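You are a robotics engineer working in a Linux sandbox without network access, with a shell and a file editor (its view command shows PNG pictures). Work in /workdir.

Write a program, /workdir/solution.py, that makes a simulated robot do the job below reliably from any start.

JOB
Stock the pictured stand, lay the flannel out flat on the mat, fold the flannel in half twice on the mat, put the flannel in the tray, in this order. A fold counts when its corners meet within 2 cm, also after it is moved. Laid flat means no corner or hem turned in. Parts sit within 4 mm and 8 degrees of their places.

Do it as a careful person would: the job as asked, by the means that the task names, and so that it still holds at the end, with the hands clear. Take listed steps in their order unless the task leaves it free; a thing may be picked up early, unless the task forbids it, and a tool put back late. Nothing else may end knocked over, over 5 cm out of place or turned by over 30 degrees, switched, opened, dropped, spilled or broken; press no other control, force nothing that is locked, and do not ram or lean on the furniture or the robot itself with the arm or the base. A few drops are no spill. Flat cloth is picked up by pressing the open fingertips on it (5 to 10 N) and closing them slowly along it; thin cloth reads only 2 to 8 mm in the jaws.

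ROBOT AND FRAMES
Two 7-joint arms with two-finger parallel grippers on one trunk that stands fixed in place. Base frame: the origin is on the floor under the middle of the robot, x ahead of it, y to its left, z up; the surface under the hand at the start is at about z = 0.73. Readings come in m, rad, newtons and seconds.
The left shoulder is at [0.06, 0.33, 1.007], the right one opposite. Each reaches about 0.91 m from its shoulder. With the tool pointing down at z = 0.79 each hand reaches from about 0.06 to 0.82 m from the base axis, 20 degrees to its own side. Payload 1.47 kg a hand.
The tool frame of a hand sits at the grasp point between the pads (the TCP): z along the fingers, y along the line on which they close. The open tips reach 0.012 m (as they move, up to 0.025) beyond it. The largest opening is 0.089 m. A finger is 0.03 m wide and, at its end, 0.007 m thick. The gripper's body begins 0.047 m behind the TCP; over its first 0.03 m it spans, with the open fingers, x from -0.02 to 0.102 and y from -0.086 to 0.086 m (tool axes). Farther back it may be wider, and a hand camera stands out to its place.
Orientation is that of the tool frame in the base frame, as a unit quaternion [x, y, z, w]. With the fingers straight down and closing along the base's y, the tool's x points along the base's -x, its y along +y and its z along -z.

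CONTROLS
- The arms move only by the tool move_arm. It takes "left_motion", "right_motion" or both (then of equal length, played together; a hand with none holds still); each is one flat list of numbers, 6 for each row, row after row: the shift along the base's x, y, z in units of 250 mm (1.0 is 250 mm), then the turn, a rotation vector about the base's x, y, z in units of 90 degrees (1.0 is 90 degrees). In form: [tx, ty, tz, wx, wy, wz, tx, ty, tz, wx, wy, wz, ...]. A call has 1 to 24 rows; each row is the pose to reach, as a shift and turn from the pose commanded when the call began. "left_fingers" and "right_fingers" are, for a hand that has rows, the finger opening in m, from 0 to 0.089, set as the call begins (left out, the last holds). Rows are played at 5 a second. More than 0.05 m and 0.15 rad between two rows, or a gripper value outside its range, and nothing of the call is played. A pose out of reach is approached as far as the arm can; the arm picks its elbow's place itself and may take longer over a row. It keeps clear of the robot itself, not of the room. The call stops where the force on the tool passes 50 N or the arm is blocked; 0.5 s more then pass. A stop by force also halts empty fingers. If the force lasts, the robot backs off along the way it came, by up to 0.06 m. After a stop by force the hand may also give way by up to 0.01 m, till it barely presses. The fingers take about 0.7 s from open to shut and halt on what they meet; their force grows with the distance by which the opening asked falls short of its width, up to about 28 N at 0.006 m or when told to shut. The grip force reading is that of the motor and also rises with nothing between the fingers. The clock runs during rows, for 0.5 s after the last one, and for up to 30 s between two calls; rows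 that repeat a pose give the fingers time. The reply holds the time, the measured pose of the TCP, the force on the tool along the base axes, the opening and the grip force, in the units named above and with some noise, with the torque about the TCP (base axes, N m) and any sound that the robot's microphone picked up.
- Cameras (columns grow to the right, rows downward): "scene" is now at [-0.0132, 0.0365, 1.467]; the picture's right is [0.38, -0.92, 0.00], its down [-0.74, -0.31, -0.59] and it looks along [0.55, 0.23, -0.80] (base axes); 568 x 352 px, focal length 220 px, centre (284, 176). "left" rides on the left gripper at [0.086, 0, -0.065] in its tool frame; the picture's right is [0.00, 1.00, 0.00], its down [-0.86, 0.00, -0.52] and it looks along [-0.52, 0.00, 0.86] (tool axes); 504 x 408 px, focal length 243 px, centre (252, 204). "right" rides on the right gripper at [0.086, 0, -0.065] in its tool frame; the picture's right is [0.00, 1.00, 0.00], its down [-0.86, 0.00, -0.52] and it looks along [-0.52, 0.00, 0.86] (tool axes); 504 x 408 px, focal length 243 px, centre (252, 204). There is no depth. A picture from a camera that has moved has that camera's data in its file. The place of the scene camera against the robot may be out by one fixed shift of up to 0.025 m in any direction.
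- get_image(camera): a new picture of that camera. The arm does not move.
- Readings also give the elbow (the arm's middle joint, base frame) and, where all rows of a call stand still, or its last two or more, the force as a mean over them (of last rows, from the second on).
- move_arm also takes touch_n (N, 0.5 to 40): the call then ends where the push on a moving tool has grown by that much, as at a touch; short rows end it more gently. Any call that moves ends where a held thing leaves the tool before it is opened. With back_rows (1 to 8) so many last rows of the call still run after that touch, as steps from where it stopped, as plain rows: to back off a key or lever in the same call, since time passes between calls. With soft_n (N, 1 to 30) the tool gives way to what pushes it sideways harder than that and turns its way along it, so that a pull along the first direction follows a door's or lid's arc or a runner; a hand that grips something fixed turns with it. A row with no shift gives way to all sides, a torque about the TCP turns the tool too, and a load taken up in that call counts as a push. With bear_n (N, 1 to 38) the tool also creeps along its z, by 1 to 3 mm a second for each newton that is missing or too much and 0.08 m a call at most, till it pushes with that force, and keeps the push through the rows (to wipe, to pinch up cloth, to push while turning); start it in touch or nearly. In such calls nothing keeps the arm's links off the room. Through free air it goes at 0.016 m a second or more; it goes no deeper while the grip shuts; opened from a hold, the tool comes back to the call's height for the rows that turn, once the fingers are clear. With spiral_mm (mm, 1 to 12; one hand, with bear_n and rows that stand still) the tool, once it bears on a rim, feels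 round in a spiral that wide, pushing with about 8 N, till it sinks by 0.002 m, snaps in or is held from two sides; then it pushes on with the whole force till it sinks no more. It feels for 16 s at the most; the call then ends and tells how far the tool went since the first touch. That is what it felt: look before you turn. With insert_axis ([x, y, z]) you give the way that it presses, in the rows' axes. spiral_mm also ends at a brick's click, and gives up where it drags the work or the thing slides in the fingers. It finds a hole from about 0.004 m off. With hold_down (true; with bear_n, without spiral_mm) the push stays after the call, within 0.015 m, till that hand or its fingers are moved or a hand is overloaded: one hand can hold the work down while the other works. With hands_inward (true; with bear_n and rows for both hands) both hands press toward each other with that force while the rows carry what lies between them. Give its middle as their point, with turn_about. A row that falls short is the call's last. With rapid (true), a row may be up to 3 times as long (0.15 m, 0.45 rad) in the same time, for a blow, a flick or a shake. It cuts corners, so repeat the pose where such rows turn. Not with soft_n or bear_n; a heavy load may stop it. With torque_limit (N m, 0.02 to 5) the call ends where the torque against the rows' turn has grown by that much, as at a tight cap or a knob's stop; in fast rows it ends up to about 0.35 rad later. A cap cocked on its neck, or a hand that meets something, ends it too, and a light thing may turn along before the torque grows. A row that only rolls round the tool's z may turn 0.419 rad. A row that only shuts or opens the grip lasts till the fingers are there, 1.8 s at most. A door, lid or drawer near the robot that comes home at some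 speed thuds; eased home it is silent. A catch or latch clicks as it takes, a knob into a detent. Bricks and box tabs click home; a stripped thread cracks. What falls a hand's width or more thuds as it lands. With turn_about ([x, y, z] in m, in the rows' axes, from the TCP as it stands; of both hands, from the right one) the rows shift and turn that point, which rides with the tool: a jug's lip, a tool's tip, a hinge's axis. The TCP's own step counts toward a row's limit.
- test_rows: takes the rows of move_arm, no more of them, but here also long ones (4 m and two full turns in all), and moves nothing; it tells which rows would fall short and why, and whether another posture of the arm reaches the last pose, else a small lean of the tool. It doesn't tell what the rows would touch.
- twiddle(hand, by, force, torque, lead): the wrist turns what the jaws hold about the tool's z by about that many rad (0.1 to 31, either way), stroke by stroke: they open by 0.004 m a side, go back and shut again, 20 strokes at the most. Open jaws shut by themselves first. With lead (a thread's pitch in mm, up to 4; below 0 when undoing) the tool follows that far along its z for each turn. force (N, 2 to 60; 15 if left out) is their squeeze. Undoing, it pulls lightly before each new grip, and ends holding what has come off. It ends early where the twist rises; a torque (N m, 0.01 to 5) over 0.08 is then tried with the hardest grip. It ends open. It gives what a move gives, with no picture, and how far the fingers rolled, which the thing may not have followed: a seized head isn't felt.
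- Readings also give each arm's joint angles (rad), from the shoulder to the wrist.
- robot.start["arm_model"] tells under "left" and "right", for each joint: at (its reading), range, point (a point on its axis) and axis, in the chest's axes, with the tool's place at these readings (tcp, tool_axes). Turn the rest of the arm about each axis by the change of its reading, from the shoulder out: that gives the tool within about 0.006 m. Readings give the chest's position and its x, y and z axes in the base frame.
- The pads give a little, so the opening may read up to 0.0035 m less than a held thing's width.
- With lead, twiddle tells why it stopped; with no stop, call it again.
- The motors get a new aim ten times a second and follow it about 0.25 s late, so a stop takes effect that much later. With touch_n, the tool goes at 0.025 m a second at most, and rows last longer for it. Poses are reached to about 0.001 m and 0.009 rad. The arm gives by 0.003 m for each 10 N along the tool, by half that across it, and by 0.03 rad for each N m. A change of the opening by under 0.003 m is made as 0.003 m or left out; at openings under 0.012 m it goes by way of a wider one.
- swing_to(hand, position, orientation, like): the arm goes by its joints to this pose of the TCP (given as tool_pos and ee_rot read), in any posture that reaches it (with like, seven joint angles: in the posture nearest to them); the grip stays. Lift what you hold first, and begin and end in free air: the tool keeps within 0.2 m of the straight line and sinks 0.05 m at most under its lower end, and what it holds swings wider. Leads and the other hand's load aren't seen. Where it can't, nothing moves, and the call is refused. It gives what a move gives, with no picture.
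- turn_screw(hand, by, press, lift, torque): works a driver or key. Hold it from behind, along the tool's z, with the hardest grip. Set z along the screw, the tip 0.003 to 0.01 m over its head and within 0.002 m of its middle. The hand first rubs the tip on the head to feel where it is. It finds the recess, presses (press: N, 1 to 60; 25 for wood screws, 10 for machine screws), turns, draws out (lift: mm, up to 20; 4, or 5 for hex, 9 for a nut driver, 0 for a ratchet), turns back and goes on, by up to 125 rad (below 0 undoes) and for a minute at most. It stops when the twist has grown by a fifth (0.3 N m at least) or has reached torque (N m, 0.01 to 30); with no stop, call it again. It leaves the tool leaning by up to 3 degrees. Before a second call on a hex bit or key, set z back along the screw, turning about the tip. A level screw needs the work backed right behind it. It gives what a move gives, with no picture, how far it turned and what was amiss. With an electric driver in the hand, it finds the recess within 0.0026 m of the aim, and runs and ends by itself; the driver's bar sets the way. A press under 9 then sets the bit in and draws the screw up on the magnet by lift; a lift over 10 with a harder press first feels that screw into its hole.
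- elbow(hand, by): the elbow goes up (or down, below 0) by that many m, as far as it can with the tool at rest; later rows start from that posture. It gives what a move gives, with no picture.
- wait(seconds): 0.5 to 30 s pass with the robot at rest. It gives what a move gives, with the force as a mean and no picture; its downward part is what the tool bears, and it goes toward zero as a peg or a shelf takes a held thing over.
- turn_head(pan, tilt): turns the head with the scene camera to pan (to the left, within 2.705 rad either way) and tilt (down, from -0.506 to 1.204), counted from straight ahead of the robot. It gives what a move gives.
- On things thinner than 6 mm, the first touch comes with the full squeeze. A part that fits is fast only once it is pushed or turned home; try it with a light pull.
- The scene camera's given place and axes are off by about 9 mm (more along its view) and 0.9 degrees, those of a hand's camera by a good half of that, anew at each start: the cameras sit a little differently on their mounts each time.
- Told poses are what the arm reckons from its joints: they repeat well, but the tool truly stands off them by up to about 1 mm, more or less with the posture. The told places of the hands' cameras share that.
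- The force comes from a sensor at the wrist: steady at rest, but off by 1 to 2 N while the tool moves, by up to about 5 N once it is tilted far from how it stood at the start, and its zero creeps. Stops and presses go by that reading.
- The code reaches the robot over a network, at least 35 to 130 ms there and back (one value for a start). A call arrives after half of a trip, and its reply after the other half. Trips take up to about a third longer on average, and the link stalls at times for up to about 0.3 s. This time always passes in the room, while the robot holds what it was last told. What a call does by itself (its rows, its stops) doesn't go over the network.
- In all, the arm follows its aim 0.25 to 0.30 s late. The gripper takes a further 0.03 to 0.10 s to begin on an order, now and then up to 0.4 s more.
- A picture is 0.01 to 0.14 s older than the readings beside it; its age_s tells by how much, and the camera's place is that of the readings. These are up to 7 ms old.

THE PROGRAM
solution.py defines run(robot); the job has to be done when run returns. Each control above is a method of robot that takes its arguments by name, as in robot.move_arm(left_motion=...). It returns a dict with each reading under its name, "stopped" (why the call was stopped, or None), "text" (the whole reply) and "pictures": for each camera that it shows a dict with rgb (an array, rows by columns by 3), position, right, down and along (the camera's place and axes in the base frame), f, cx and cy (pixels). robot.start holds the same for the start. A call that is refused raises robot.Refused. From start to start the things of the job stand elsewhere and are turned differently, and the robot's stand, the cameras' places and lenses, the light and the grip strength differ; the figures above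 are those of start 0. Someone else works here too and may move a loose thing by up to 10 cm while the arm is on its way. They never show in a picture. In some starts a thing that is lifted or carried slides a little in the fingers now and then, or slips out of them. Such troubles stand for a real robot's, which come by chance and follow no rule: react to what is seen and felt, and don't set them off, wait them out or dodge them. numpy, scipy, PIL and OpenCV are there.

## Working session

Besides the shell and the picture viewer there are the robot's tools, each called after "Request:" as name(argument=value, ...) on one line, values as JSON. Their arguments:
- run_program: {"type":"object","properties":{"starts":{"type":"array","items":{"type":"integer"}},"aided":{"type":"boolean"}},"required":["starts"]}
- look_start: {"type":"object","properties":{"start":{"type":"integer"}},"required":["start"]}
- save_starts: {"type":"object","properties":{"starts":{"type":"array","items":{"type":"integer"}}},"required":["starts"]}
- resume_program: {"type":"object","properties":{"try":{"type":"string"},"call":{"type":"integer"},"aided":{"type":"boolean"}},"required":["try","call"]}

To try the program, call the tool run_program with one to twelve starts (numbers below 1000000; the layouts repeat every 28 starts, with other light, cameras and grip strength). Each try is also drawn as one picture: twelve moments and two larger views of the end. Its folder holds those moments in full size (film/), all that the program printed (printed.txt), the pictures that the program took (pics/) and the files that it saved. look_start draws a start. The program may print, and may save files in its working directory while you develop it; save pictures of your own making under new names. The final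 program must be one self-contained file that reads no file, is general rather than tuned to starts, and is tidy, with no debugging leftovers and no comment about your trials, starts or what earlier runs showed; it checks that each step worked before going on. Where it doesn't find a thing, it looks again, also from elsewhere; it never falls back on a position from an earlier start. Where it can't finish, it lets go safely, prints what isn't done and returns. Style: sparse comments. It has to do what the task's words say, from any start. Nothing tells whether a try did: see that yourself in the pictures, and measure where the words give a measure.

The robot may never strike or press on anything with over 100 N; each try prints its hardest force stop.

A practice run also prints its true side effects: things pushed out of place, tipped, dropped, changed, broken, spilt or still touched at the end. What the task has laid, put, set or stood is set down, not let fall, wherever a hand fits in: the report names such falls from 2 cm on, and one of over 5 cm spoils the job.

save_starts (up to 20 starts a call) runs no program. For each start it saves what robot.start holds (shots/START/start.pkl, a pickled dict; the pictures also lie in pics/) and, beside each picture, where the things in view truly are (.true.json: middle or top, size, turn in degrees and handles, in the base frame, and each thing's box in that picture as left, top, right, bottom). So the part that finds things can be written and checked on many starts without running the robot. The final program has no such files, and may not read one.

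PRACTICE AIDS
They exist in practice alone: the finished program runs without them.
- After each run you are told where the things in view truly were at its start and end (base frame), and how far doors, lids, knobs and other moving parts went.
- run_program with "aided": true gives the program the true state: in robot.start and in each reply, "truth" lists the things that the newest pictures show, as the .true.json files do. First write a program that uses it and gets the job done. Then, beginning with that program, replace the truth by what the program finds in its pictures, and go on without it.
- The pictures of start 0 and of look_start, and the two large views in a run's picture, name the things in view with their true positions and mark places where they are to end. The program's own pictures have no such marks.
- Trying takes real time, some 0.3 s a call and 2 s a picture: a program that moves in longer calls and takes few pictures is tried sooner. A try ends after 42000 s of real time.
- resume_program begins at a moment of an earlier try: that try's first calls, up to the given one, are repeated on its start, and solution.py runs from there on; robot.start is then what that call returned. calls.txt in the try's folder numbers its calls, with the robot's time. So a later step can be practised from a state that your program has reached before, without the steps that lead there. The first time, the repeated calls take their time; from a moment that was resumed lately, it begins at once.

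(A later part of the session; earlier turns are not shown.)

```bash
cd /workdir; cat src/10_core.py src/90_main.py; cat dev/build.sh; cat dev/exp_c2.py; cat dev/t_plan.py
```

```text
"""Stocks the polishing stand, then spreads the flannel, folds it twice and lays it in the tray."""
import contextlib
import copy
import itertools
from collections import namedtuple
from functools import cached_property, lru_cache

import cv2
import numpy as np
from scipy import ndimage
from scipy.optimize import least_squares
from scipy.spatial import cKDTree
from scipy.spatial.transform import Rotation as Rot

PI = np.pi
UP = np.array([0.0, 0.0, 1.0])
TABLE = 0.73
BOARD_TOP = TABLE + 0.01
TRAY_FLOOR = TABLE + 0.004
SIDE = 0.335
OPEN = 0.089
HANDS = ("left", "right")
SHOULDER = {"left": np.array([0.06, 0.33, 1.007]), "right": np.array([0.06, -0.33, 1.007])}
CAMERA_MOUNT = np.array([0.086, 0.0, -0.065])
CAMERA_AXES = np.array([[0, 1, 0], [-0.855, 0, -0.519], [-0.519, 0, 0.855]]).T
POINTING_DOWN = Rot.from_quat([0, 1, 0, 0])


class Trouble(Exception):
    """A step could not be done."""


def vec(*parts):
    return np.hstack(parts).astype(float)


def norm(v):
    return np.linalg.norm(v, axis=-1)


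def unit(v):
    return np.asarray(v, float) / max(np.linalg.norm(v), 1e-9)


def heading(angle):
    return np.array([np.cos(angle), np.sin(angle)])


def angle_of(v):
    return np.arctan2(v[1], v[0])


def left_of(v):
    return np.array([-v[1], v[0]])


def wrap(angle, about=0.0, period=2 * PI):
    return (angle - about + period / 2) % period - period / 2 + about


def turned(yaw):
    return Rot.from_rotvec(yaw * UP)


def rises(values, low, high):
    return np.clip((values - low) / (high - low), 0, 1)


def grid(*axes):
    return np.array(list(itertools.product(*axes)), float)


# ---------------------------------------------------------------- the hands

def tip_reach(gap):
    """How far the fingertips stand beyond the TCP; they swing on an arc."""
    return float(np.interp(gap, [0, 0.02, 0.035, 0.05, 0.07, OPEN], [0.0255, 0.0257, 0.025, 0.0235, 0.019, 0.012]))


def finger_points(gap, side, reach):
    return np.vstack([grid((-0.015, 0, 0.015), side * (gap / 2 + vec(0, 0.007 + 0.45 * back)), [reach - back])
                      for back in np.linspace(0, reach + 0.047, 7)])


@lru_cache(maxsize=None)
def hand_points(gap, shut_to):
    """Points all over a hand whose fingers close from one opening to another."""
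    body = grid(np.linspace(-0.02, 0.02, 3), np.linspace(-0.086, 0.086, 9), (-0.047, -0.077))
    camera = grid(np.linspace(0.04, 0.102, 4), np.linspace(-0.03, 0.03, 4), (-0.047, -0.09))
    wrist = np.array([vec((0.052 if z < 0.2 else 0.06) * heading(a), -z) for a in np.arange(12) * PI / 6 for z in np.arange(0.09, 0.42, 0.04)])
    return np.vstack([body, camera, wrist] + [finger_points(gap, side, tip_reach(shut_to)) for side in (-1, 1)])


class Pose:
    """A tool pose: place, yaw (not wrapped) and lean (the level way in which the fingers point, in rad)."""

    def __init__(self, p, yaw, lean=(0.0, 0.0)):
        self.p, self.yaw, self.lean = np.array(p, float), float(yaw), np.array(lean, float)

    @staticmethod
    def of(p, rot, near_yaw):
        z = rot.apply(UP)
        lean = unit(z[:2]) * np.arctan2(norm(z[:2]), -z[2])
        x = (Pose.tilt(lean).inv() * rot).apply([1, 0, 0])
        return Pose(p, wrap(angle_of(-x), near_yaw), lean)

    @staticmethod
    def tilt(lean):
        return Rot.from_rotvec([lean[1], -lean[0], 0.0])

    @staticmethod
    def by_point(place, yaw, lean=(0.0, 0.0), point=(0.0, 0.0, 0.0255)):
        """The pose that brings a point of the tool (the shut fingertips, if none is named) to a place."""
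        pose = Pose(place, yaw, lean)
        return pose.moved(-pose.rot.apply(point))

    @cached_property
    def rot(self):
        return Pose.tilt(self.lean) * turned(self.yaw) * POINTING_DOWN

    def point(self, local):
        return self.p + self.rot.apply(local)

    def moved(self, shift):
        return Pose(self.p + shift, self.yaw, self.lean)

    def at_height(self, z):
        return Pose(vec(self.p[:2], z), self.yaw, self.lean)

    def backed(self, distance):
        return Pose(self.point(-distance * UP), self.yaw, self.lean)

    def toward(self, other, share):
        return Pose(self.p + share * (other.p - self.p), self.yaw + share * (other.yaw - self.yaw),
                    self.lean + share * (other.lean - self.lean))


def azimuth(hand, p):
    return angle_of(np.asarray(p)[:2] - SHOULDER[hand][:2])


def wrist_slack(hand, pose):
    """How far the last joint is from its end stop, in rad; the stop is where the camera faces the shoulder."""
    turn = pose.yaw - azimuth(hand, pose.point([0, 0, -0.25]))
    return min(-0.09 - turn, turn + 6.19)


def reach_slack(hand, pose):
    """How much farther the arm could stretch, in m."""
    axis = pose.rot.apply(UP)
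    flange = pose.p - 0.247 * axis - SHOULDER[hand]
    across = flange - axis * (flange @ axis)
    return 0.64 - norm(flange - 0.076 * unit(across))


def within_reach(hand, pose):
    return wrist_slack(hand, pose) > 0.3 and reach_slack(hand, pose) > 0.005


def other_hand(hand):
    return HANDS[hand == "left"]


def apart(first, second):
    """The room between the two hands at these poses."""
    a, b = (pose.point(hand_points(0.05, 0)) for pose in (first, second))
    return cKDTree(a).query(b)[0].min()


def viewpoint(target, height, yaw, slant=0.0):
    """The pose whose camera is height above the target and sees it clear of the fingers, slant off the plumb line."""
    ahead = heading(yaw)
    eye = vec(np.asarray(target)[:2] - ahead * height * np.tan(slant), TABLE + height)
    return Pose.by_point(eye, yaw, ahead * (slant - 0.3), CAMERA_MOUNT)


class Rig:
    """The robot, with the poses last commanded and the corrections of the hand cameras' mounts."""

    def __init__(self, robot):
        self.robot, self.now, self.sounds = robot, robot.start, ""
        self.aim = {hand: self.pose(hand) for hand in HANDS}
        self.mount = {hand: np.zeros(6) for hand in HANDS}

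    def pose(self, hand):
        p, wrist = np.array(self.now[hand + "_tool_pos"]), self.now[hand + "_joint angles"][6]
        near_yaw = azimuth(hand, p) - PI + (wrist if hand == "left" else -wrist)
        return Pose.of(p, Rot.from_quat(self.now[hand + "_ee_rot"]), near_yaw)

    def force(self, hand):
        return np.array(self.now.get(hand + "_mean force", self.now[hand + "_wrist_force"]))

    def gap(self, hand):
        return self.now[hand + "_finger_gap"]

    def bumped(self):
        return "leant on" in self.now["text"] or "was blocked" in self.now["text"]

    def rows(self, hand, poses):
        start = self.aim[hand]
        back = start.rot.inv()
        return [float(x) for q in poses for x in vec((q.p - start.p) / 0.25, (q.rot * back).as_rotvec() / (PI / 2))]

    def play(self, tracks, fingers=None, **options):
        """Plays a pose a row for each hand. Returns whether all rows ran to their end."""
        count = len(next(iter(tracks.values())))
        for first in range(0, count, 24):
            part = {hand: track[first:first + 24] for hand, track in tracks.items()}
            call = {hand + "_motion": self.rows(hand, poses) for hand, poses in part.items()}
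            if fingers is not None and first == 0:
                call.update({hand + "_fingers": float(np.clip(fingers, 0, OPEN)) for hand in part})
            self.now = self.robot.move_arm(**call, **options)
            self.sounds += "".join(text for text in self.now["text"].splitlines() if text.startswith("heard"))
            whole = not self.now["stopped"] and "out of reach" not in self.now["text"]
            for hand, poses in part.items():
                rested = len(poses) > 1 and poses[-1] is poses[-2] and norm(self.force(hand)) < 2.5
                self.aim[hand] = poses[-1] if whole and not options and not rested else self.pose(hand)
            if not whole:
                return False
        return True

    def tracks(self, routes, step, rest):
        """Cuts routes (waypoints for each hand, None to stay) into rows of at most step metres."""
        tracks = {hand: [self.aim[hand]] for hand in routes}
        for goals in zip(*routes.values()):
            legs = [(track[-1], goal or track[-1]) for track, goal in zip(tracks.values(), goals)]
            size = max(max(norm(b.p - a.p) / step, np.hypot(b.yaw - a.yaw, norm(b.lean - a.lean)) / 0.13) for a, b in legs)
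            count = max(1, int(np.ceil(size)))
            for track, (a, b) in zip(tracks.values(), legs):
                track += [a.toward(b, (k + 1) / count) for k in range(count)]
        return {hand: track[1:] + track[-1:] * rest for hand, track in tracks.items()}

    def move(self, routes, step=0.04, fingers=None, rest=0, **options):
        return self.play(self.tracks(routes, step, rest), fingers, **options)

    def go(self, hand, *route, **options):
        return self.move({hand: route}, **options)

    def stay(self, hands, rows=1, fingers=None, **options):
        hands = [hands] if isinstance(hands, str) else hands
        return self.play({hand: [self.aim[hand]] * rows for hand in hands}, fingers, **options)

    def settle(self, hand, pose, step=0.02):
        """Goes to a pose and works off what the arm misses it by."""
        for _ in range(3):
            if not self.go(hand, pose, step=step, rest=2):
                return False
            there = self.pose(hand)
            if norm(there.p - pose.p) < 0.0004 and (there.rot * pose.rot.inv()).magnitude() < 0.005:
                break
        return True

    def can_play(self, routes):
        """Asks the robot whether the arms could follow these routes."""
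        tracks = self.tracks(routes, 0.2, 0)
        count = len(next(iter(tracks.values())))
        picks = np.unique(np.linspace(0, count - 1, min(count, 24)).round().astype(int))
        reply = self.robot.test_rows(**{hand + "_motion": self.rows(hand, [track[k] for k in picks])
                                        for hand, track in tracks.items()})
        return "every row is in reach" in reply["text"]

    def swing(self, hand, pose):
        """Goes to a pose in free air by the joints, ending with the elbow up."""
        sign, bearing = (-1 if hand == "left" else 1), azimuth(hand, pose.p)
        like = [sign * bearing, 0.0, 0.0, 1.8, 0.0, 1.3, -sign * (pose.yaw - bearing + PI)]
        try:
            self.now = self.robot.swing_to(hand=hand, position=pose.p.tolist(), orientation=pose.rot.as_quat().tolist(),
                                           like=[float(angle) for angle in like])
        except self.robot.Refused:
            return False
        self.aim[hand] = pose
        return self.stay(hand, 2)

    def look(self, hand):
        picture = self.robot.get_image(camera=hand)["pictures"][hand]
        return View(picture, self.mount[hand], self.gap(hand))



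# ---------------------------------------------------------------- the job

def run(robot):
    bench = Bench(Rig(robot))
    try:
        bench.survey()
    except Exception as trouble:
        print(f"Neither the stand nor the flannel is done: {trouble}.")
        return
    for worker, undone in ((Stocker(bench), "The stand is not fully stocked"), (Folder(bench), "The flannel is not folded and in the tray")):
        try:
            worker.run()
        except Exception as trouble:
            print(f"{undone}: {trouble}.")
            dbg(__import__("traceback").format_exc()[-900:])
            bench.bumps = 0
            with contextlib.suppress(Trouble, robot.Refused):
                worker.let_go()
    with contextlib.suppress(Trouble, robot.Refused):
        for hand in HANDS:
            bench.park(hand)
#!/bin/bash
# build.sh -> final program (dbg lines stripped);  build.sh exp.py -> dev program
cd /workdir
if [ -z "$1" ]; then cat src/*.py | grep -vE '^\s*dbg(_look)?\(' > solution.py; else cat src/*.py dev/devtools.py "$@" > solution.py; fi
python3 -c "import ast;ast.parse(open('solution.py').read())"

def probe(rig, bench):
    """Free-air reach tests."""
    bench.park('right')
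    rig.go('left', Pose((.35, .33, .87), -PI / 2), rest=2)
    for y in (.2, .27, .33, .39, .45):
        print('left', y, [[int(rig.can_play({'left': [Pose.by_point((x, y, .74), -PI / 2, (lean, 0))]})) for x in (.2, .22, .24, .26, .28)] for lean in (-.3, -.15, 0, .1)])
    rig.move({'left': [Pose((.58, .1, .9), -PI)], 'right': [Pose((.28, .05, .9), 0.0)]}, rest=2)
    for y in (.2, .27, .31, .35, .39, .42):
        f = Hands(bench)
        r, c = f.routes({'left': [Stop(vec(.58, y), .11, -PI)], 'right': [Stop(vec(.27, y), .11, 0.0)]}, vec(0, 1))
        ok = rig.move(r, step=.02, rest=2, touch_n=6)
        print('cross', y, c, ok, r['right'][0].lean, rig.pose('right').p - r['right'][0].p, rig.now['left_elbow'], rig.now['right_elbow'], rig.force('right'))
        rig.robot.get_image(camera='scene')

def run(robot):
    rig = Rig(Spy(robot)); bench = Bench(rig)
    try:
        bench.survey()
        print(errors(bench), '\nwall', bench.wall - bench[MAT].p[1], rig.mount)
        if START == 20:
            return probe(rig, bench)
        if START // 28 % 2:
            Stocker(bench).run()
        Folder(bench).run()
        print('DONE', rig.now['t'])
    except Exception:
        import traceback; print(traceback.format_exc()[-400:])
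import sys; sys.path.insert(0,'/workdir/dev')
from t_cloth import *
import builtins, lib
class Box:
    def __init__(s, m, yaw, l, w): s.box = s.corners = np.array([m+turned(yaw).apply([x*l/2,y*w/2,0])[:2] for x,y in ((-1,1),(-1,-1),(1,-1),(1,1))])
    def nearest(s, a, b): return a
for s in map(int, sys.argv[1:] or range(28)):
    b=bench_of(s); b.wall=b[MAT].p[1]+.6; t0=time.time(); c=Clearer(b); out=['%2d'%s]
    tray=b[TRAY]; g=c.tray_goal(tray)
    if g: b.note(g)
    L=b[LEAFLET]; L=b.note(Thing(LEAFLET,L.p,turned(wrap(L.yaw,0,PI))))
    if b[MAT].inset(footprint(L)).max()>.003:
        turn=np.clip(-L.yaw,-.3,.3); b.note(shifted(L,.039*heading(L.yaw+turn/2),turn)); out.append('push')
    st=b[STAND]; intr=b[MAT].inset(st.hull()).max()
    if intr>.02: b.note(shifted(st,(0,intr),0)); out.append('stand')
    f=Folder(b); spot=f.spot(SIDE,SIDE); t1=time.time()-t0; m,psi=spot; o=Box(m,psi,SIDE,SIDE); C=o.box
    out.append('spot %s %.2f in %.3f'%(np.round(m,3),psi,b[MAT].inset(C).min()))
    pair={'left':Pinch.across('left',C[0],unit(C[1]-C[0]),heading(psi),HEM,0),'right':Pinch.across('right',C[1],unit(C[0]-C[1]),heading(psi),HEM,0)}
    r,cost=f.routes(f.laying(pair,spot,.311),heading(psi)); out.append('lay %.2f'%cost)
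    f.take_both=lambda *a: False; logs=[]
    f.fold.__func__.__globals__['dbg']=lambda *a: logs.append(a)
    def rep(n): _,costs,mid,way,ps=logs[-1]; out.append('%s %s %s %s'%(n,[float(x) for x in costs],mid.round(2),ps and [float(p[1]) for p in ps])); return mid,way
    f.first_fold(o); mid,way=rep('f1'); f.second_fold(Box(mid,wrap(angle_of(way)+PI/2,0,PI),SIDE,SIDE/2)); mid,way=rep('f2')
    Clearer.find_tray=lambda self: self.bench[TRAY]
    f.stow(Box(mid,wrap(angle_of(way),0,PI),SIDE/2,SIDE/2)); rep('st')
    builtins.print(' | '.join(out),'%.1f %.0fs'%(t1,time.time()-t0),flush=True)
```

```bash
cd /workdir; cat src/28_bench.py src/40_outline.py src/45_room.py
```

```text
# ---------------------------------------------------------------- the work bench

class Bench:
    """What is known to stand on the table, and moves that keep clear of it."""

    def __init__(self, rig):
        self.rig, self.things, self.bumps = rig, {}, 0
        self.wall, self.lowest = np.inf, TABLE

    def __getitem__(self, shape):
        return self.things[shape]

    def note(self, thing):
        self.things[thing.shape] = thing
        return thing

    def room(self, points, skip=(), floor=TABLE + 0.001):
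        """How far points keep from all things but those skipped, beyond the berth that each needs."""
        rooms = [thing.distance(points).min() - shape.berth for shape, thing in self.things.items() if shape not in skip and shape is not MAT]
        sill = 0.055 * (points[:, 2] > TABLE + 0.3)
        return min(rooms + [points[:, 2].min() - floor, self.wall - (points[:, 1] + sill).max()])

    def hand_room(self, pose, gap=OPEN, shut_to=None, **options):
        return self.room(pose.point(hand_points(round(gap, 3), round(gap if shut_to is None else shut_to, 3))), **options)

    def support(self, place):
        return BOARD_TOP if self[BOARD].inset(place)[0] > 0 else TRAY_FLOOR if self[TRAY].inset(place)[0] > 0 else TABLE

    def route(self, hand, goal, load=None):
        """The lowest clear way up, over and down to a goal; load is a held thing in the tool's frame."""
        start, gap, skip = self.rig.aim[hand], self.rig.gap(hand), [load.shape] if load else []
        points = np.vstack([hand_points(round(gap, 2), 0)] + ([load.hull()] if load else []))
        middle, other = start.toward(goal, 0.5), self.rig.aim[other_hand(hand)]
        inner = Pose(vec(0.38, np.clip(middle.p[1], -0.1, 0.55), 0), middle.yaw)
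        aside = [Pose(pose.p + 0.14 * unit((pose.p - other.p) * [1, 1, 0]), pose.yaw) for pose in (start, goal)]
        berth = min(0.04, apart(start, other), apart(goal, other)) - 0.008
        for via in ([], [inner], aside):
            for z in np.arange(max(TABLE + 0.04, self.lowest), TABLE + 0.3, 0.01):
                way = [pose.at_height(max(z, pose.p[2])) for pose in [start] + via + [goal]]
                steps = [a.toward(b, share) for a, b in zip(way, way[1:]) for share in np.linspace(0, 1, 9)]
                if all(self.room(pose.point(points), skip) > (0.006 if load else 0.015) for pose in steps):
                    if all(apart(pose, other) > berth for pose in steps):
                        return way + [goal]
                    break
        return [start.at_height(max(start.p[2], TABLE + 0.2)), goal.at_height(max(goal.p[2], TABLE + 0.2)), goal]

    def travel(self, hand, goal, load=None, fingers=None):
        """Takes a hand to a goal; where the arm's posture is in the way, it swings into a new one up in the air."""
        rig, route = self.rig, self.route(hand, goal, load)
        if not rig.can_play({hand: route}):
            here = rig.aim[hand]
            above = [pose.at_height(max(pose.p[2], TABLE + 0.18)) for pose in (here, goal)]
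            inner = Pose(vec(0.4, np.clip(goal.p[1], -0.1, 0.55), TABLE + 0.2), goal.yaw)
            rig.go(hand, above[0])
            if not rig.swing(hand, inner) or not rig.can_play({hand: self.route(hand, goal, load)}):
                return False
            route = self.route(hand, goal, load)
        arrived = rig.go(hand, *route, step=0.03 if load else 0.045, fingers=fingers, rest=2)
        if not arrived and rig.bumped():
            self.back_off(hand)
        return arrived

    def back_off(self, hand):
        """Frees an arm that has met something: toward the open middle of the table and upright."""
        self.bumps += 1
        here = self.rig.pose(hand)
        away = vec(0.05 * unit(vec(0.42, 0.25) - here.p[:2]), 0.01)
        self.rig.go(hand, Pose(here.p + away, here.yaw, here.lean / 2), step=0.01, rest=2)
        if self.bumps > 4:
            raise Trouble("an arm keeps meeting something")

    def park(self, hand):
        pose = Pose((0.36, 0.52, TABLE + 0.22), -1.8) if hand == "left" else Pose((0.33, -0.17, TABLE + 0.22), -1.6)
        if norm(self.rig.aim[hand].p - pose.p) > 0.02:
            self.travel(hand, pose)

    def view_of(self, hand, target, height, yaw, slant):
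        """A picture of a spot, from the wanted side or the nearest one that is free and in reach."""
        for turn, more in sorted(grid(np.arange(-3, 3.1, 0.3), (0, 0.2, 0.4)), key=lambda pair: abs(pair[0]) + 2 * pair[1]):
            pose = viewpoint(target, height, yaw + turn, slant + more)
            if within_reach(hand, pose) and self.hand_room(pose) > 0.015 and self.travel(hand, pose, fingers=OPEN):
                break
        return self.rig.look(hand)

    def find(self, search, views, hand, place):
        """Notes what a search of the pictures finds; while that is doubtful, the hand looks again from other sides."""
        for attempt in range(4):
            thing = search(views)
            if thing.score > 0.35:
                return self.note(thing)
            views = views + [self.view_of(hand, place + 0.07 * heading(2 * attempt + k), 0.4, -0.5 - attempt - k, 0.2) for k in (0, 1.5)]
        raise Trouble(f"the {thing.shape.name} was not found")

    def survey(self):
        """Looks round with both hands, calibrates their cameras and finds everything."""
        rig, pictures = self.rig, {hand: [] for hand in HANDS}
        tours = {"left": [((0.56, 0.56), -0.3, 0.25), ((0.36, 0.58), -0.3, 0.1), ((0.46, 0.6), -1.6, 0.15),
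                          ((0.39, 0.58), -3.0, 0.2), ((0.46, 0.6), -4.4, 0.3)],
                 "right": [((0.58, 0.14), 0.15, 0.5), ((0.42, -0.04), -0.3, 0.2), ((0.42, -0.1), -1.6, 0.1),
                           ((0.36, -0.05), -3.0, 0.2), ((0.44, 0.16), -4.4, 0.45)]}
        rig.move({hand: [rig.aim[hand].at_height(max(rig.aim[hand].p[2], TABLE + 0.28))] for hand in HANDS}, fingers=OPEN)
        for stops in zip(*tours.values()):
            rig.move({hand: [viewpoint(target, 0.37, yaw, slant)] for hand, (target, yaw, slant) in zip(tours, stops)}, rest=2)
            for hand in HANDS:
                pictures[hand].append(rig.look(hand).picture)
        rig.move({"left": [Pose((0.4, 0.56, 1.0), -3.0)], "right": [Pose((0.3, -0.22, 1.0), -3.0)]})
        views = {}
        for hand, middle in (("left", (0.45, 0.5)), ("right", (0.45, 0.0))):
            rig.mount[hand] = calibrate(pictures[hand], middle)
            views[hand] = [View(picture, rig.mount[hand]) for picture in pictures[hand]]
        both = views["left"] + views["right"]
        self.find(find_leaflet, both, "left", vec(0.55, 0.2))
        for shape, seen, hand, place, yaws in ((BOARD, views["left"], "left", vec(0.45, 0.55), np.arange(-0.5, 0.5, 0.03)),
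                                               (MAT, both, "left", vec(0.47, 0.2), np.arange(-0.1, 0.11, 0.02)),
                                               (TRAY, views["right"], "right", vec(0.45, -0.08), np.arange(0, PI / 2, 0.04))):
            self.find(lambda seen: find_level(shape, seen, place, yaws), seen, hand, place)
        self.wall = find_wall(views["left"], self[BOARD])
        self.note(find_stand(views["left"], self[BOARD].p + [0.04, 0, 0], 0.66))
        for shape in PARTS:
            self.note(find_part(shape, views["left"], self[BOARD].p, 0.62))



# ---------------------------------------------------------------- seeing the flannel

Tip = namedtuple("Tip", "p index angle ways")


def purple(view):
    """Above 0 where a pixel has the flannel's colour."""
    _, red, green = view.tones.transpose(2, 0, 1)
    return np.minimum(red - green - 0.4, 3 * np.minimum(-green - 0.1, red + 0.03))


def crossing(first, second):
    """Where the lines through two runs of points cross."""
    normals = [np.linalg.svd(points - points.mean(0))[2][1] for points in (first, second)]
    return np.linalg.lstsq(normals, [normal @ points.mean(0) for normal, points in zip(normals, (first, second))], rcond=None)[0]


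class Outline:
    """The flannel's outline on the table as one picture shows it, counter-clockwise."""
    STEP = 0.002

    def __init__(self, view, middle, size, height):
        self.view, self.plan = view, Plan(middle, size, 0.0012, TABLE + height)
        image, seen = self.plan.draw(view, purple(view))
        labels, count = ndimage.label(ndimage.binary_opening((image > 0) & seen, iterations=1))
        sizes = np.bincount(labels.ravel(), minlength=2)[1:]
        self.mask = ndimage.binary_fill_holes(labels == np.argmax(sizes) + 1)
        self.area, self.tips = self.mask.sum() * self.plan.cell ** 2, []
        self.found = self.whole = self.area > 0.0008
        if self.found:
            self.trace(cv2.distanceTransform(np.pad(seen[1:-1, 1:-1], 1).astype(np.uint8), cv2.DIST_L2, 3) * self.plan.cell)

    def trace(self, margin):
        pixels = max(cv2.findContours(self.mask.astype(np.uint8), cv2.RETR_EXTERNAL, cv2.CHAIN_APPROX_NONE)[0], key=len)[:, 0]
        points = ndimage.gaussian_filter1d(self.plan.place(pixels), 1.0, axis=0, mode="wrap")
        points = points if cv2.contourArea(points.astype(np.float32), True) > 0 else points[::-1]
        run = vec(0, np.cumsum(norm(np.roll(points, -1, 0) - points)))
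        self.points = np.column_stack([np.interp(np.arange(0, run[-1], self.STEP), run, vec(column, column[0])) for column in points.T])
        self.inside = self.plan.places[self.mask][::7]
        self.middle = self.inside.mean(0)
        open_view = sample(margin, self.plan.pixel(self.points)[None])[0] > 0.005
        self.whole = open_view.all()
        ahead, behind = (np.roll(self.points, -k, 0) - self.points for k in (14, -14))
        angles = (angle_of(behind.T) - angle_of(ahead.T)) % (2 * PI)
        sharpest = (angles == ndimage.minimum_filter1d(angles, 15, mode="wrap")) & ndimage.minimum_filter1d(open_view, 15, mode="wrap")
        self.tips = [self.tip_at(index, angles[index]) for index in np.flatnonzero(sharpest & (angles < 2.5))]

    def tip_at(self, index, angle):
        legs = {side: self.points[(index + side * np.arange(3, 18)) % len(self.points)] for side in (1, -1)}
        p, sharp = self.points[index], crossing(*legs.values())
        p = sharp if norm(sharp - p) < 0.005 else p
        return Tip(p, index, angle, {side: unit(leg[6:].mean(0) - p) for side, leg in legs.items()})

    def covers(self, place):
        return sample(self.mask.astype(np.uint8), self.plan.pixel(place)[None, None])[0, 0] > 0

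    @cached_property
    def box(self):
        """The corners of the smallest rectangle round the outline: near left, near right, far right, far left."""
        corners = cv2.boxPoints(cv2.minAreaRect(self.points.astype(np.float32))).astype(float)
        corners = corners[np.argsort(angle_of((corners - self.middle).T))]
        return np.roll(corners, -np.argmax([unit(corners[k] - corners[(k + 1) % 4]) @ heading(1.4) for k in range(4)]), 0)

    @cached_property
    def corners(self):
        return np.array([self.tip_at(np.argmin(norm(self.points - corner)), PI / 2).p for corner in self.box])

    @property
    def size(self):
        """The width and the length of that rectangle, as the robot faces it."""
        return norm(self.box[1:3] - self.box[:2])

    def unevenness(self):
        """By how much the outline falls short of the flat flannel's, in m."""
        sides, diagonals = norm(np.roll(self.corners, -1, 0) - self.corners), norm(self.corners[:2] - self.corners[2:])
        return max(SIDE - sides.min(), 1.414 * SIDE - diagonals.mean(), SIDE - self.area / SIDE)

    def is_rectangle(self, width, length):
        return np.abs(self.size - [width, length]).max() < 0.024 and self.area > 0.86 * self.size.prod()

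    def nearest(self, place, toward):
        """Where the line from a place toward another crosses the outline."""
        way = unit(toward - place)
        return place + way * ((self.points[np.argmin(norm(self.points - place))] - place) @ way)

    def outermost(self, place, way):
        """The point of the outline near a place that sticks out most along a way."""
        offsets = self.points - place
        return self.points[np.argmax(offsets @ way - 8 * norm(offsets) ** 2)]

    def unmoved(self, views):
        """Whether new pictures show each side of the outline where it was."""
        ahead = np.roll(self.points, -4, 0) - np.roll(self.points, 4, 0)
        inward = 0.008 * left_of(ahead.T).T / norm(ahead)[:, None]
        seen, agrees = np.zeros((2, len(ahead)), bool)
        for view in views:
            inner, outer = (view.project(np.insert(self.points + side * inward, 2, self.plan.z, 1)) for side in (1, -1))
            shown = view.shows(inner) & view.shows(outer)
            seen |= shown
            agrees |= shown & (sample(purple(view), inner[None])[0] > 0) & (sample(purple(view), outer[None])[0] < 0)
        sides = [seen & (inward @ unit(a - b) > 0.006) for a, b in zip(self.box, np.roll(self.box, 1, 0))]
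        dbg("unmoved", [(side.sum(), agrees[side].sum()) for side in sides])
        return all(agrees[side].mean() > 0.4 for side in sides if side.sum() > 20)

    def tip_near(self, place, into):
        """The nearest tip from which the cloth lies the way into; None if there is none."""
        tips = [tip for tip in self.tips if norm(tip.p - place) < 0.03 and tip.angle < 2.2 and unit(tip.ways[1] + tip.ways[-1]) @ unit(into) > 0.6]
        return min(tips, key=lambda tip: norm(tip.p - place)).p if tips else None

    def hems(self):
        """Pairs of tips that may be the two ends of a hem, the likeliest first, each with a cost."""
        found, count, spread = [], len(self.points), rises(self.area / SIDE ** 2, 0.35, 0.7)
        for a, b in itertools.permutations(self.tips, 2):
            length = norm(b.p - a.p)
            if (b.index - a.index) % count < 0.55 * count and 0.1 < length < SIDE + 0.02:
                outside = np.mean((self.inside - a.p) @ left_of(unit(b.p - a.p)) < -0.004)
                blunt = sum(2 * rises(tip.angle, 1.7, 2.5) + 0.8 * abs(tip.angle - 0.6 - spread) for tip in (a, b))
                found.append((blunt + 14 * outside + abs(SIDE - length) * (4 + 14 * spread) + 25 * max(0, 0.16 - length), a, b))
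        return sorted(found, key=lambda hem: hem[0])


# ---------------------------------------------------------------- making room on the mat

def footprint(thing):
    return thing.point(grid(np.linspace(-1, 1, 9), np.linspace(-1, 1, 9), [0]) * thing.shape.size / 2)


def shifted(thing, shift, turn):
    return Thing(thing.shape, thing.p + vec(shift, 0), turned(turn) * thing.rot)


def tray_heading(tray):
    """The one of the tray's two ways along which the wrists can lay the flannel in."""
    return wrap(tray.yaw, -0.25, PI / 2)


class Clearer:
    """Slides the tray and the leaflet off the mat, by less than would put them out of place."""
    MOST_SHIFT = 0.042

    def __init__(self, bench):
        self.bench, self.rig = bench, bench.rig

    def find_tray(self):
        bench, place = self.bench, self.bench[TRAY].p
        for attempt in range(4):
            views = [bench.view_of("right", place, 0.33 + 0.03 * attempt, yaw - attempt, 0.15) for yaw in (-1.6, -0.5)[:1 + (attempt > 0)]]
            tray = find_level(TRAY, views, place, np.arange(0, PI / 2, 0.04))
            dbg("tray", tray.score, against_truth(tray))
            if tray.score > 0.4 and norm(tray.p - place) < 0.04:
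                return bench.note(tray)
            place = tray.p if tray.score > 0.3 else place
        return bench[TRAY]

    def find_leaflet(self):
        bench, front = self.bench, self.bench[LEAFLET].point([-0.12, 0, 0])[:2]
        bench.park("right")
        leaflet = find_leaflet([bench.view_of("left", front + [0, y], 0.34, -PI / 2, 0.1) for y in (-0.08, 0.08)])
        dbg("leaflet", leaflet.score, against_truth(leaflet), leaflet.p, leaflet.yaw)
        return bench.note(leaflet)

    def tray_goal(self, tray):
        """Where the tray is least in the way and well turned; None if it is good enough where it is."""
        def cost(place):
            hull = footprint(place)
            crowding = max(0, self.bench[MAT].inset(hull).max()) + max(0, 0.01 - self.bench[LEAFLET].distance(hull).min())
            return crowding + 0.2 * max(0, abs(tray_heading(place) + 0.25) - 0.4)

        goals = [(shifted(tray, (0, -shift), turn), 0.1 * shift + 0.01 * abs(turn))
                 for shift, turn in grid(np.linspace(0, self.MOST_SHIFT, 5), np.linspace(-0.4, 0.4, 17))]
        goal = min(goals, key=lambda option: cost(option[0]) + option[1])[0]
        return goal if cost(goal) < cost(tray) - 0.012 else None

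    def slide_tray(self, tray, goal):
        """Takes the tray by its rim and slides it."""
        rig, bench, options = self.rig, self.bench, []
        for side, flip in grid(np.arange(4) * PI / 2, (-PI / 2, PI / 2)):
            rim = vec(heading(side) * (TRAY.size[0] / 2 - 0.003), -0.001)
            yaw = wrap(tray.yaw + side + flip, azimuth("right", tray.point(rim)) - PI)
            poses = [Pose.by_point(place.point(rim), yaw + wrap(place.yaw - tray.yaw)) for place in (tray, goal)]
            if all(within_reach("right", pose) and bench.hand_room(pose, 0.04, 0, skip=[TRAY]) > 0 for pose in poses):
                options.append((heading(tray.yaw + side) @ [0.3, 1] + 0.1 * abs(yaw - rig.aim["right"].yaw), poses))
        if not options:
            return
        start, end = min(options, key=lambda option: option[0])[1]
        if not bench.travel("right", start.moved(0.04 * UP), fingers=0.035):
            return
        seen = fit(tray, [rig.look("right")], (6, 4, 3, 2), LEVEL)
        dbg("tray again", seen.score, seen.p - tray.p, "goal", goal.p - tray.p, goal.yaw - tray.yaw)
        if seen.score > 0.3 and norm(seen.p - tray.p) < 0.008 and rig.go("right", start, step=0.005, rest=1, touch_n=6):
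            rig.stay("right", 2, fingers=0.014)
            rig.stay("right", 2, fingers=0)
            dbg("tray grip", rig.gap("right"), rig.force("right"))
            if rig.gap("right") > 0.001:
                rig.go("right", end, step=0.004, rest=2, touch_n=15)
            dbg("tray slid", rig.gap("right"), rig.force("right"), rig.pose("right").p - end.p)
            rig.stay("right", 3, fingers=0.03)
        rig.go("right", rig.pose("right").moved(0.05 * UP), step=0.02, rest=1)

    def pusher(self, hand, start, end):
        """Poses before and after a push on the leaflet's front in which only the fingertips touch it."""
        bench, way = self.bench, heading(self.bench[LEAFLET].yaw)
        body = hand_points(0.0, 0.0)[hand_points(0.0, 0.0)[:, 2] < -0.03]
        for lean, turn in sorted(grid((0.2, 0.35, 0.5), np.arange(-1.6, 1.7, 0.4)), key=lambda pair: pair[0] + 0.2 * abs(pair[1])):
            yaw = wrap(angle_of(way) + turn, azimuth(hand, start) - PI)
            tips = vec(way, 0) * (0.015 * abs(np.cos(turn)) + 0.007 * abs(np.sin(turn)))
            before, touching, after = (Pose.by_point(place - tips, yaw, lean * way) for place in (start - vec(0.02 * way, 0), start, end))
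            if within_reach(hand, before) and within_reach(hand, after) and bench.room(touching.point(body)) > 0:
                return before, after
        return None

    def push_leaflet(self):
        """Pushes the leaflet back and square with the fingertips of both hands, low on its front."""
        rig, bench = self.rig, self.bench
        if bench[MAT].inset(footprint(bench[LEAFLET])).max() < 0.003:
            return
        leaflet = self.find_leaflet()
        turn = np.clip(-leaflet.yaw, -0.3, 0.3)
        goal = shifted(leaflet, 0.039 * heading(leaflet.yaw + turn / 2), turn)
        pushes = {hand: self.pusher(hand, *(place.point([-0.0855, side, -0.1025]) for place in (leaflet, goal)))
                  for hand, side in zip(HANDS, (0.13, -0.13))}
        dbg("pushes", [push and (push[0].p, push[0].yaw, push[0].lean) for push in pushes.values()])
        if all(pushes.values()) and all(bench.travel(hand, pushes[hand][0], fingers=0) for hand in HANDS):
            rig.move({hand: [pushes[hand][1]] for hand in HANDS}, step=0.004, rest=1, touch_n=18)
            dbg("pushed", rig.now["stopped"], rig.force("left"), rig.force("right"))
            rig.move({hand: [rig.aim[hand].moved([-0.03, 0, 0.08])] for hand in HANDS}, step=0.02)
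            self.find_leaflet()

    def run(self):
        self.bench.park("left")
        for _ in range(2):
            tray = self.find_tray()
            goal = self.tray_goal(tray)
            if goal is None:
                break
            self.slide_tray(tray, goal)
            after = self.find_tray()
            if norm(after.p - tray.p) > 0.004 or abs(wrap(after.yaw - tray.yaw, 0, PI / 2)) > 0.05:
                break
        self.push_leaflet()
```

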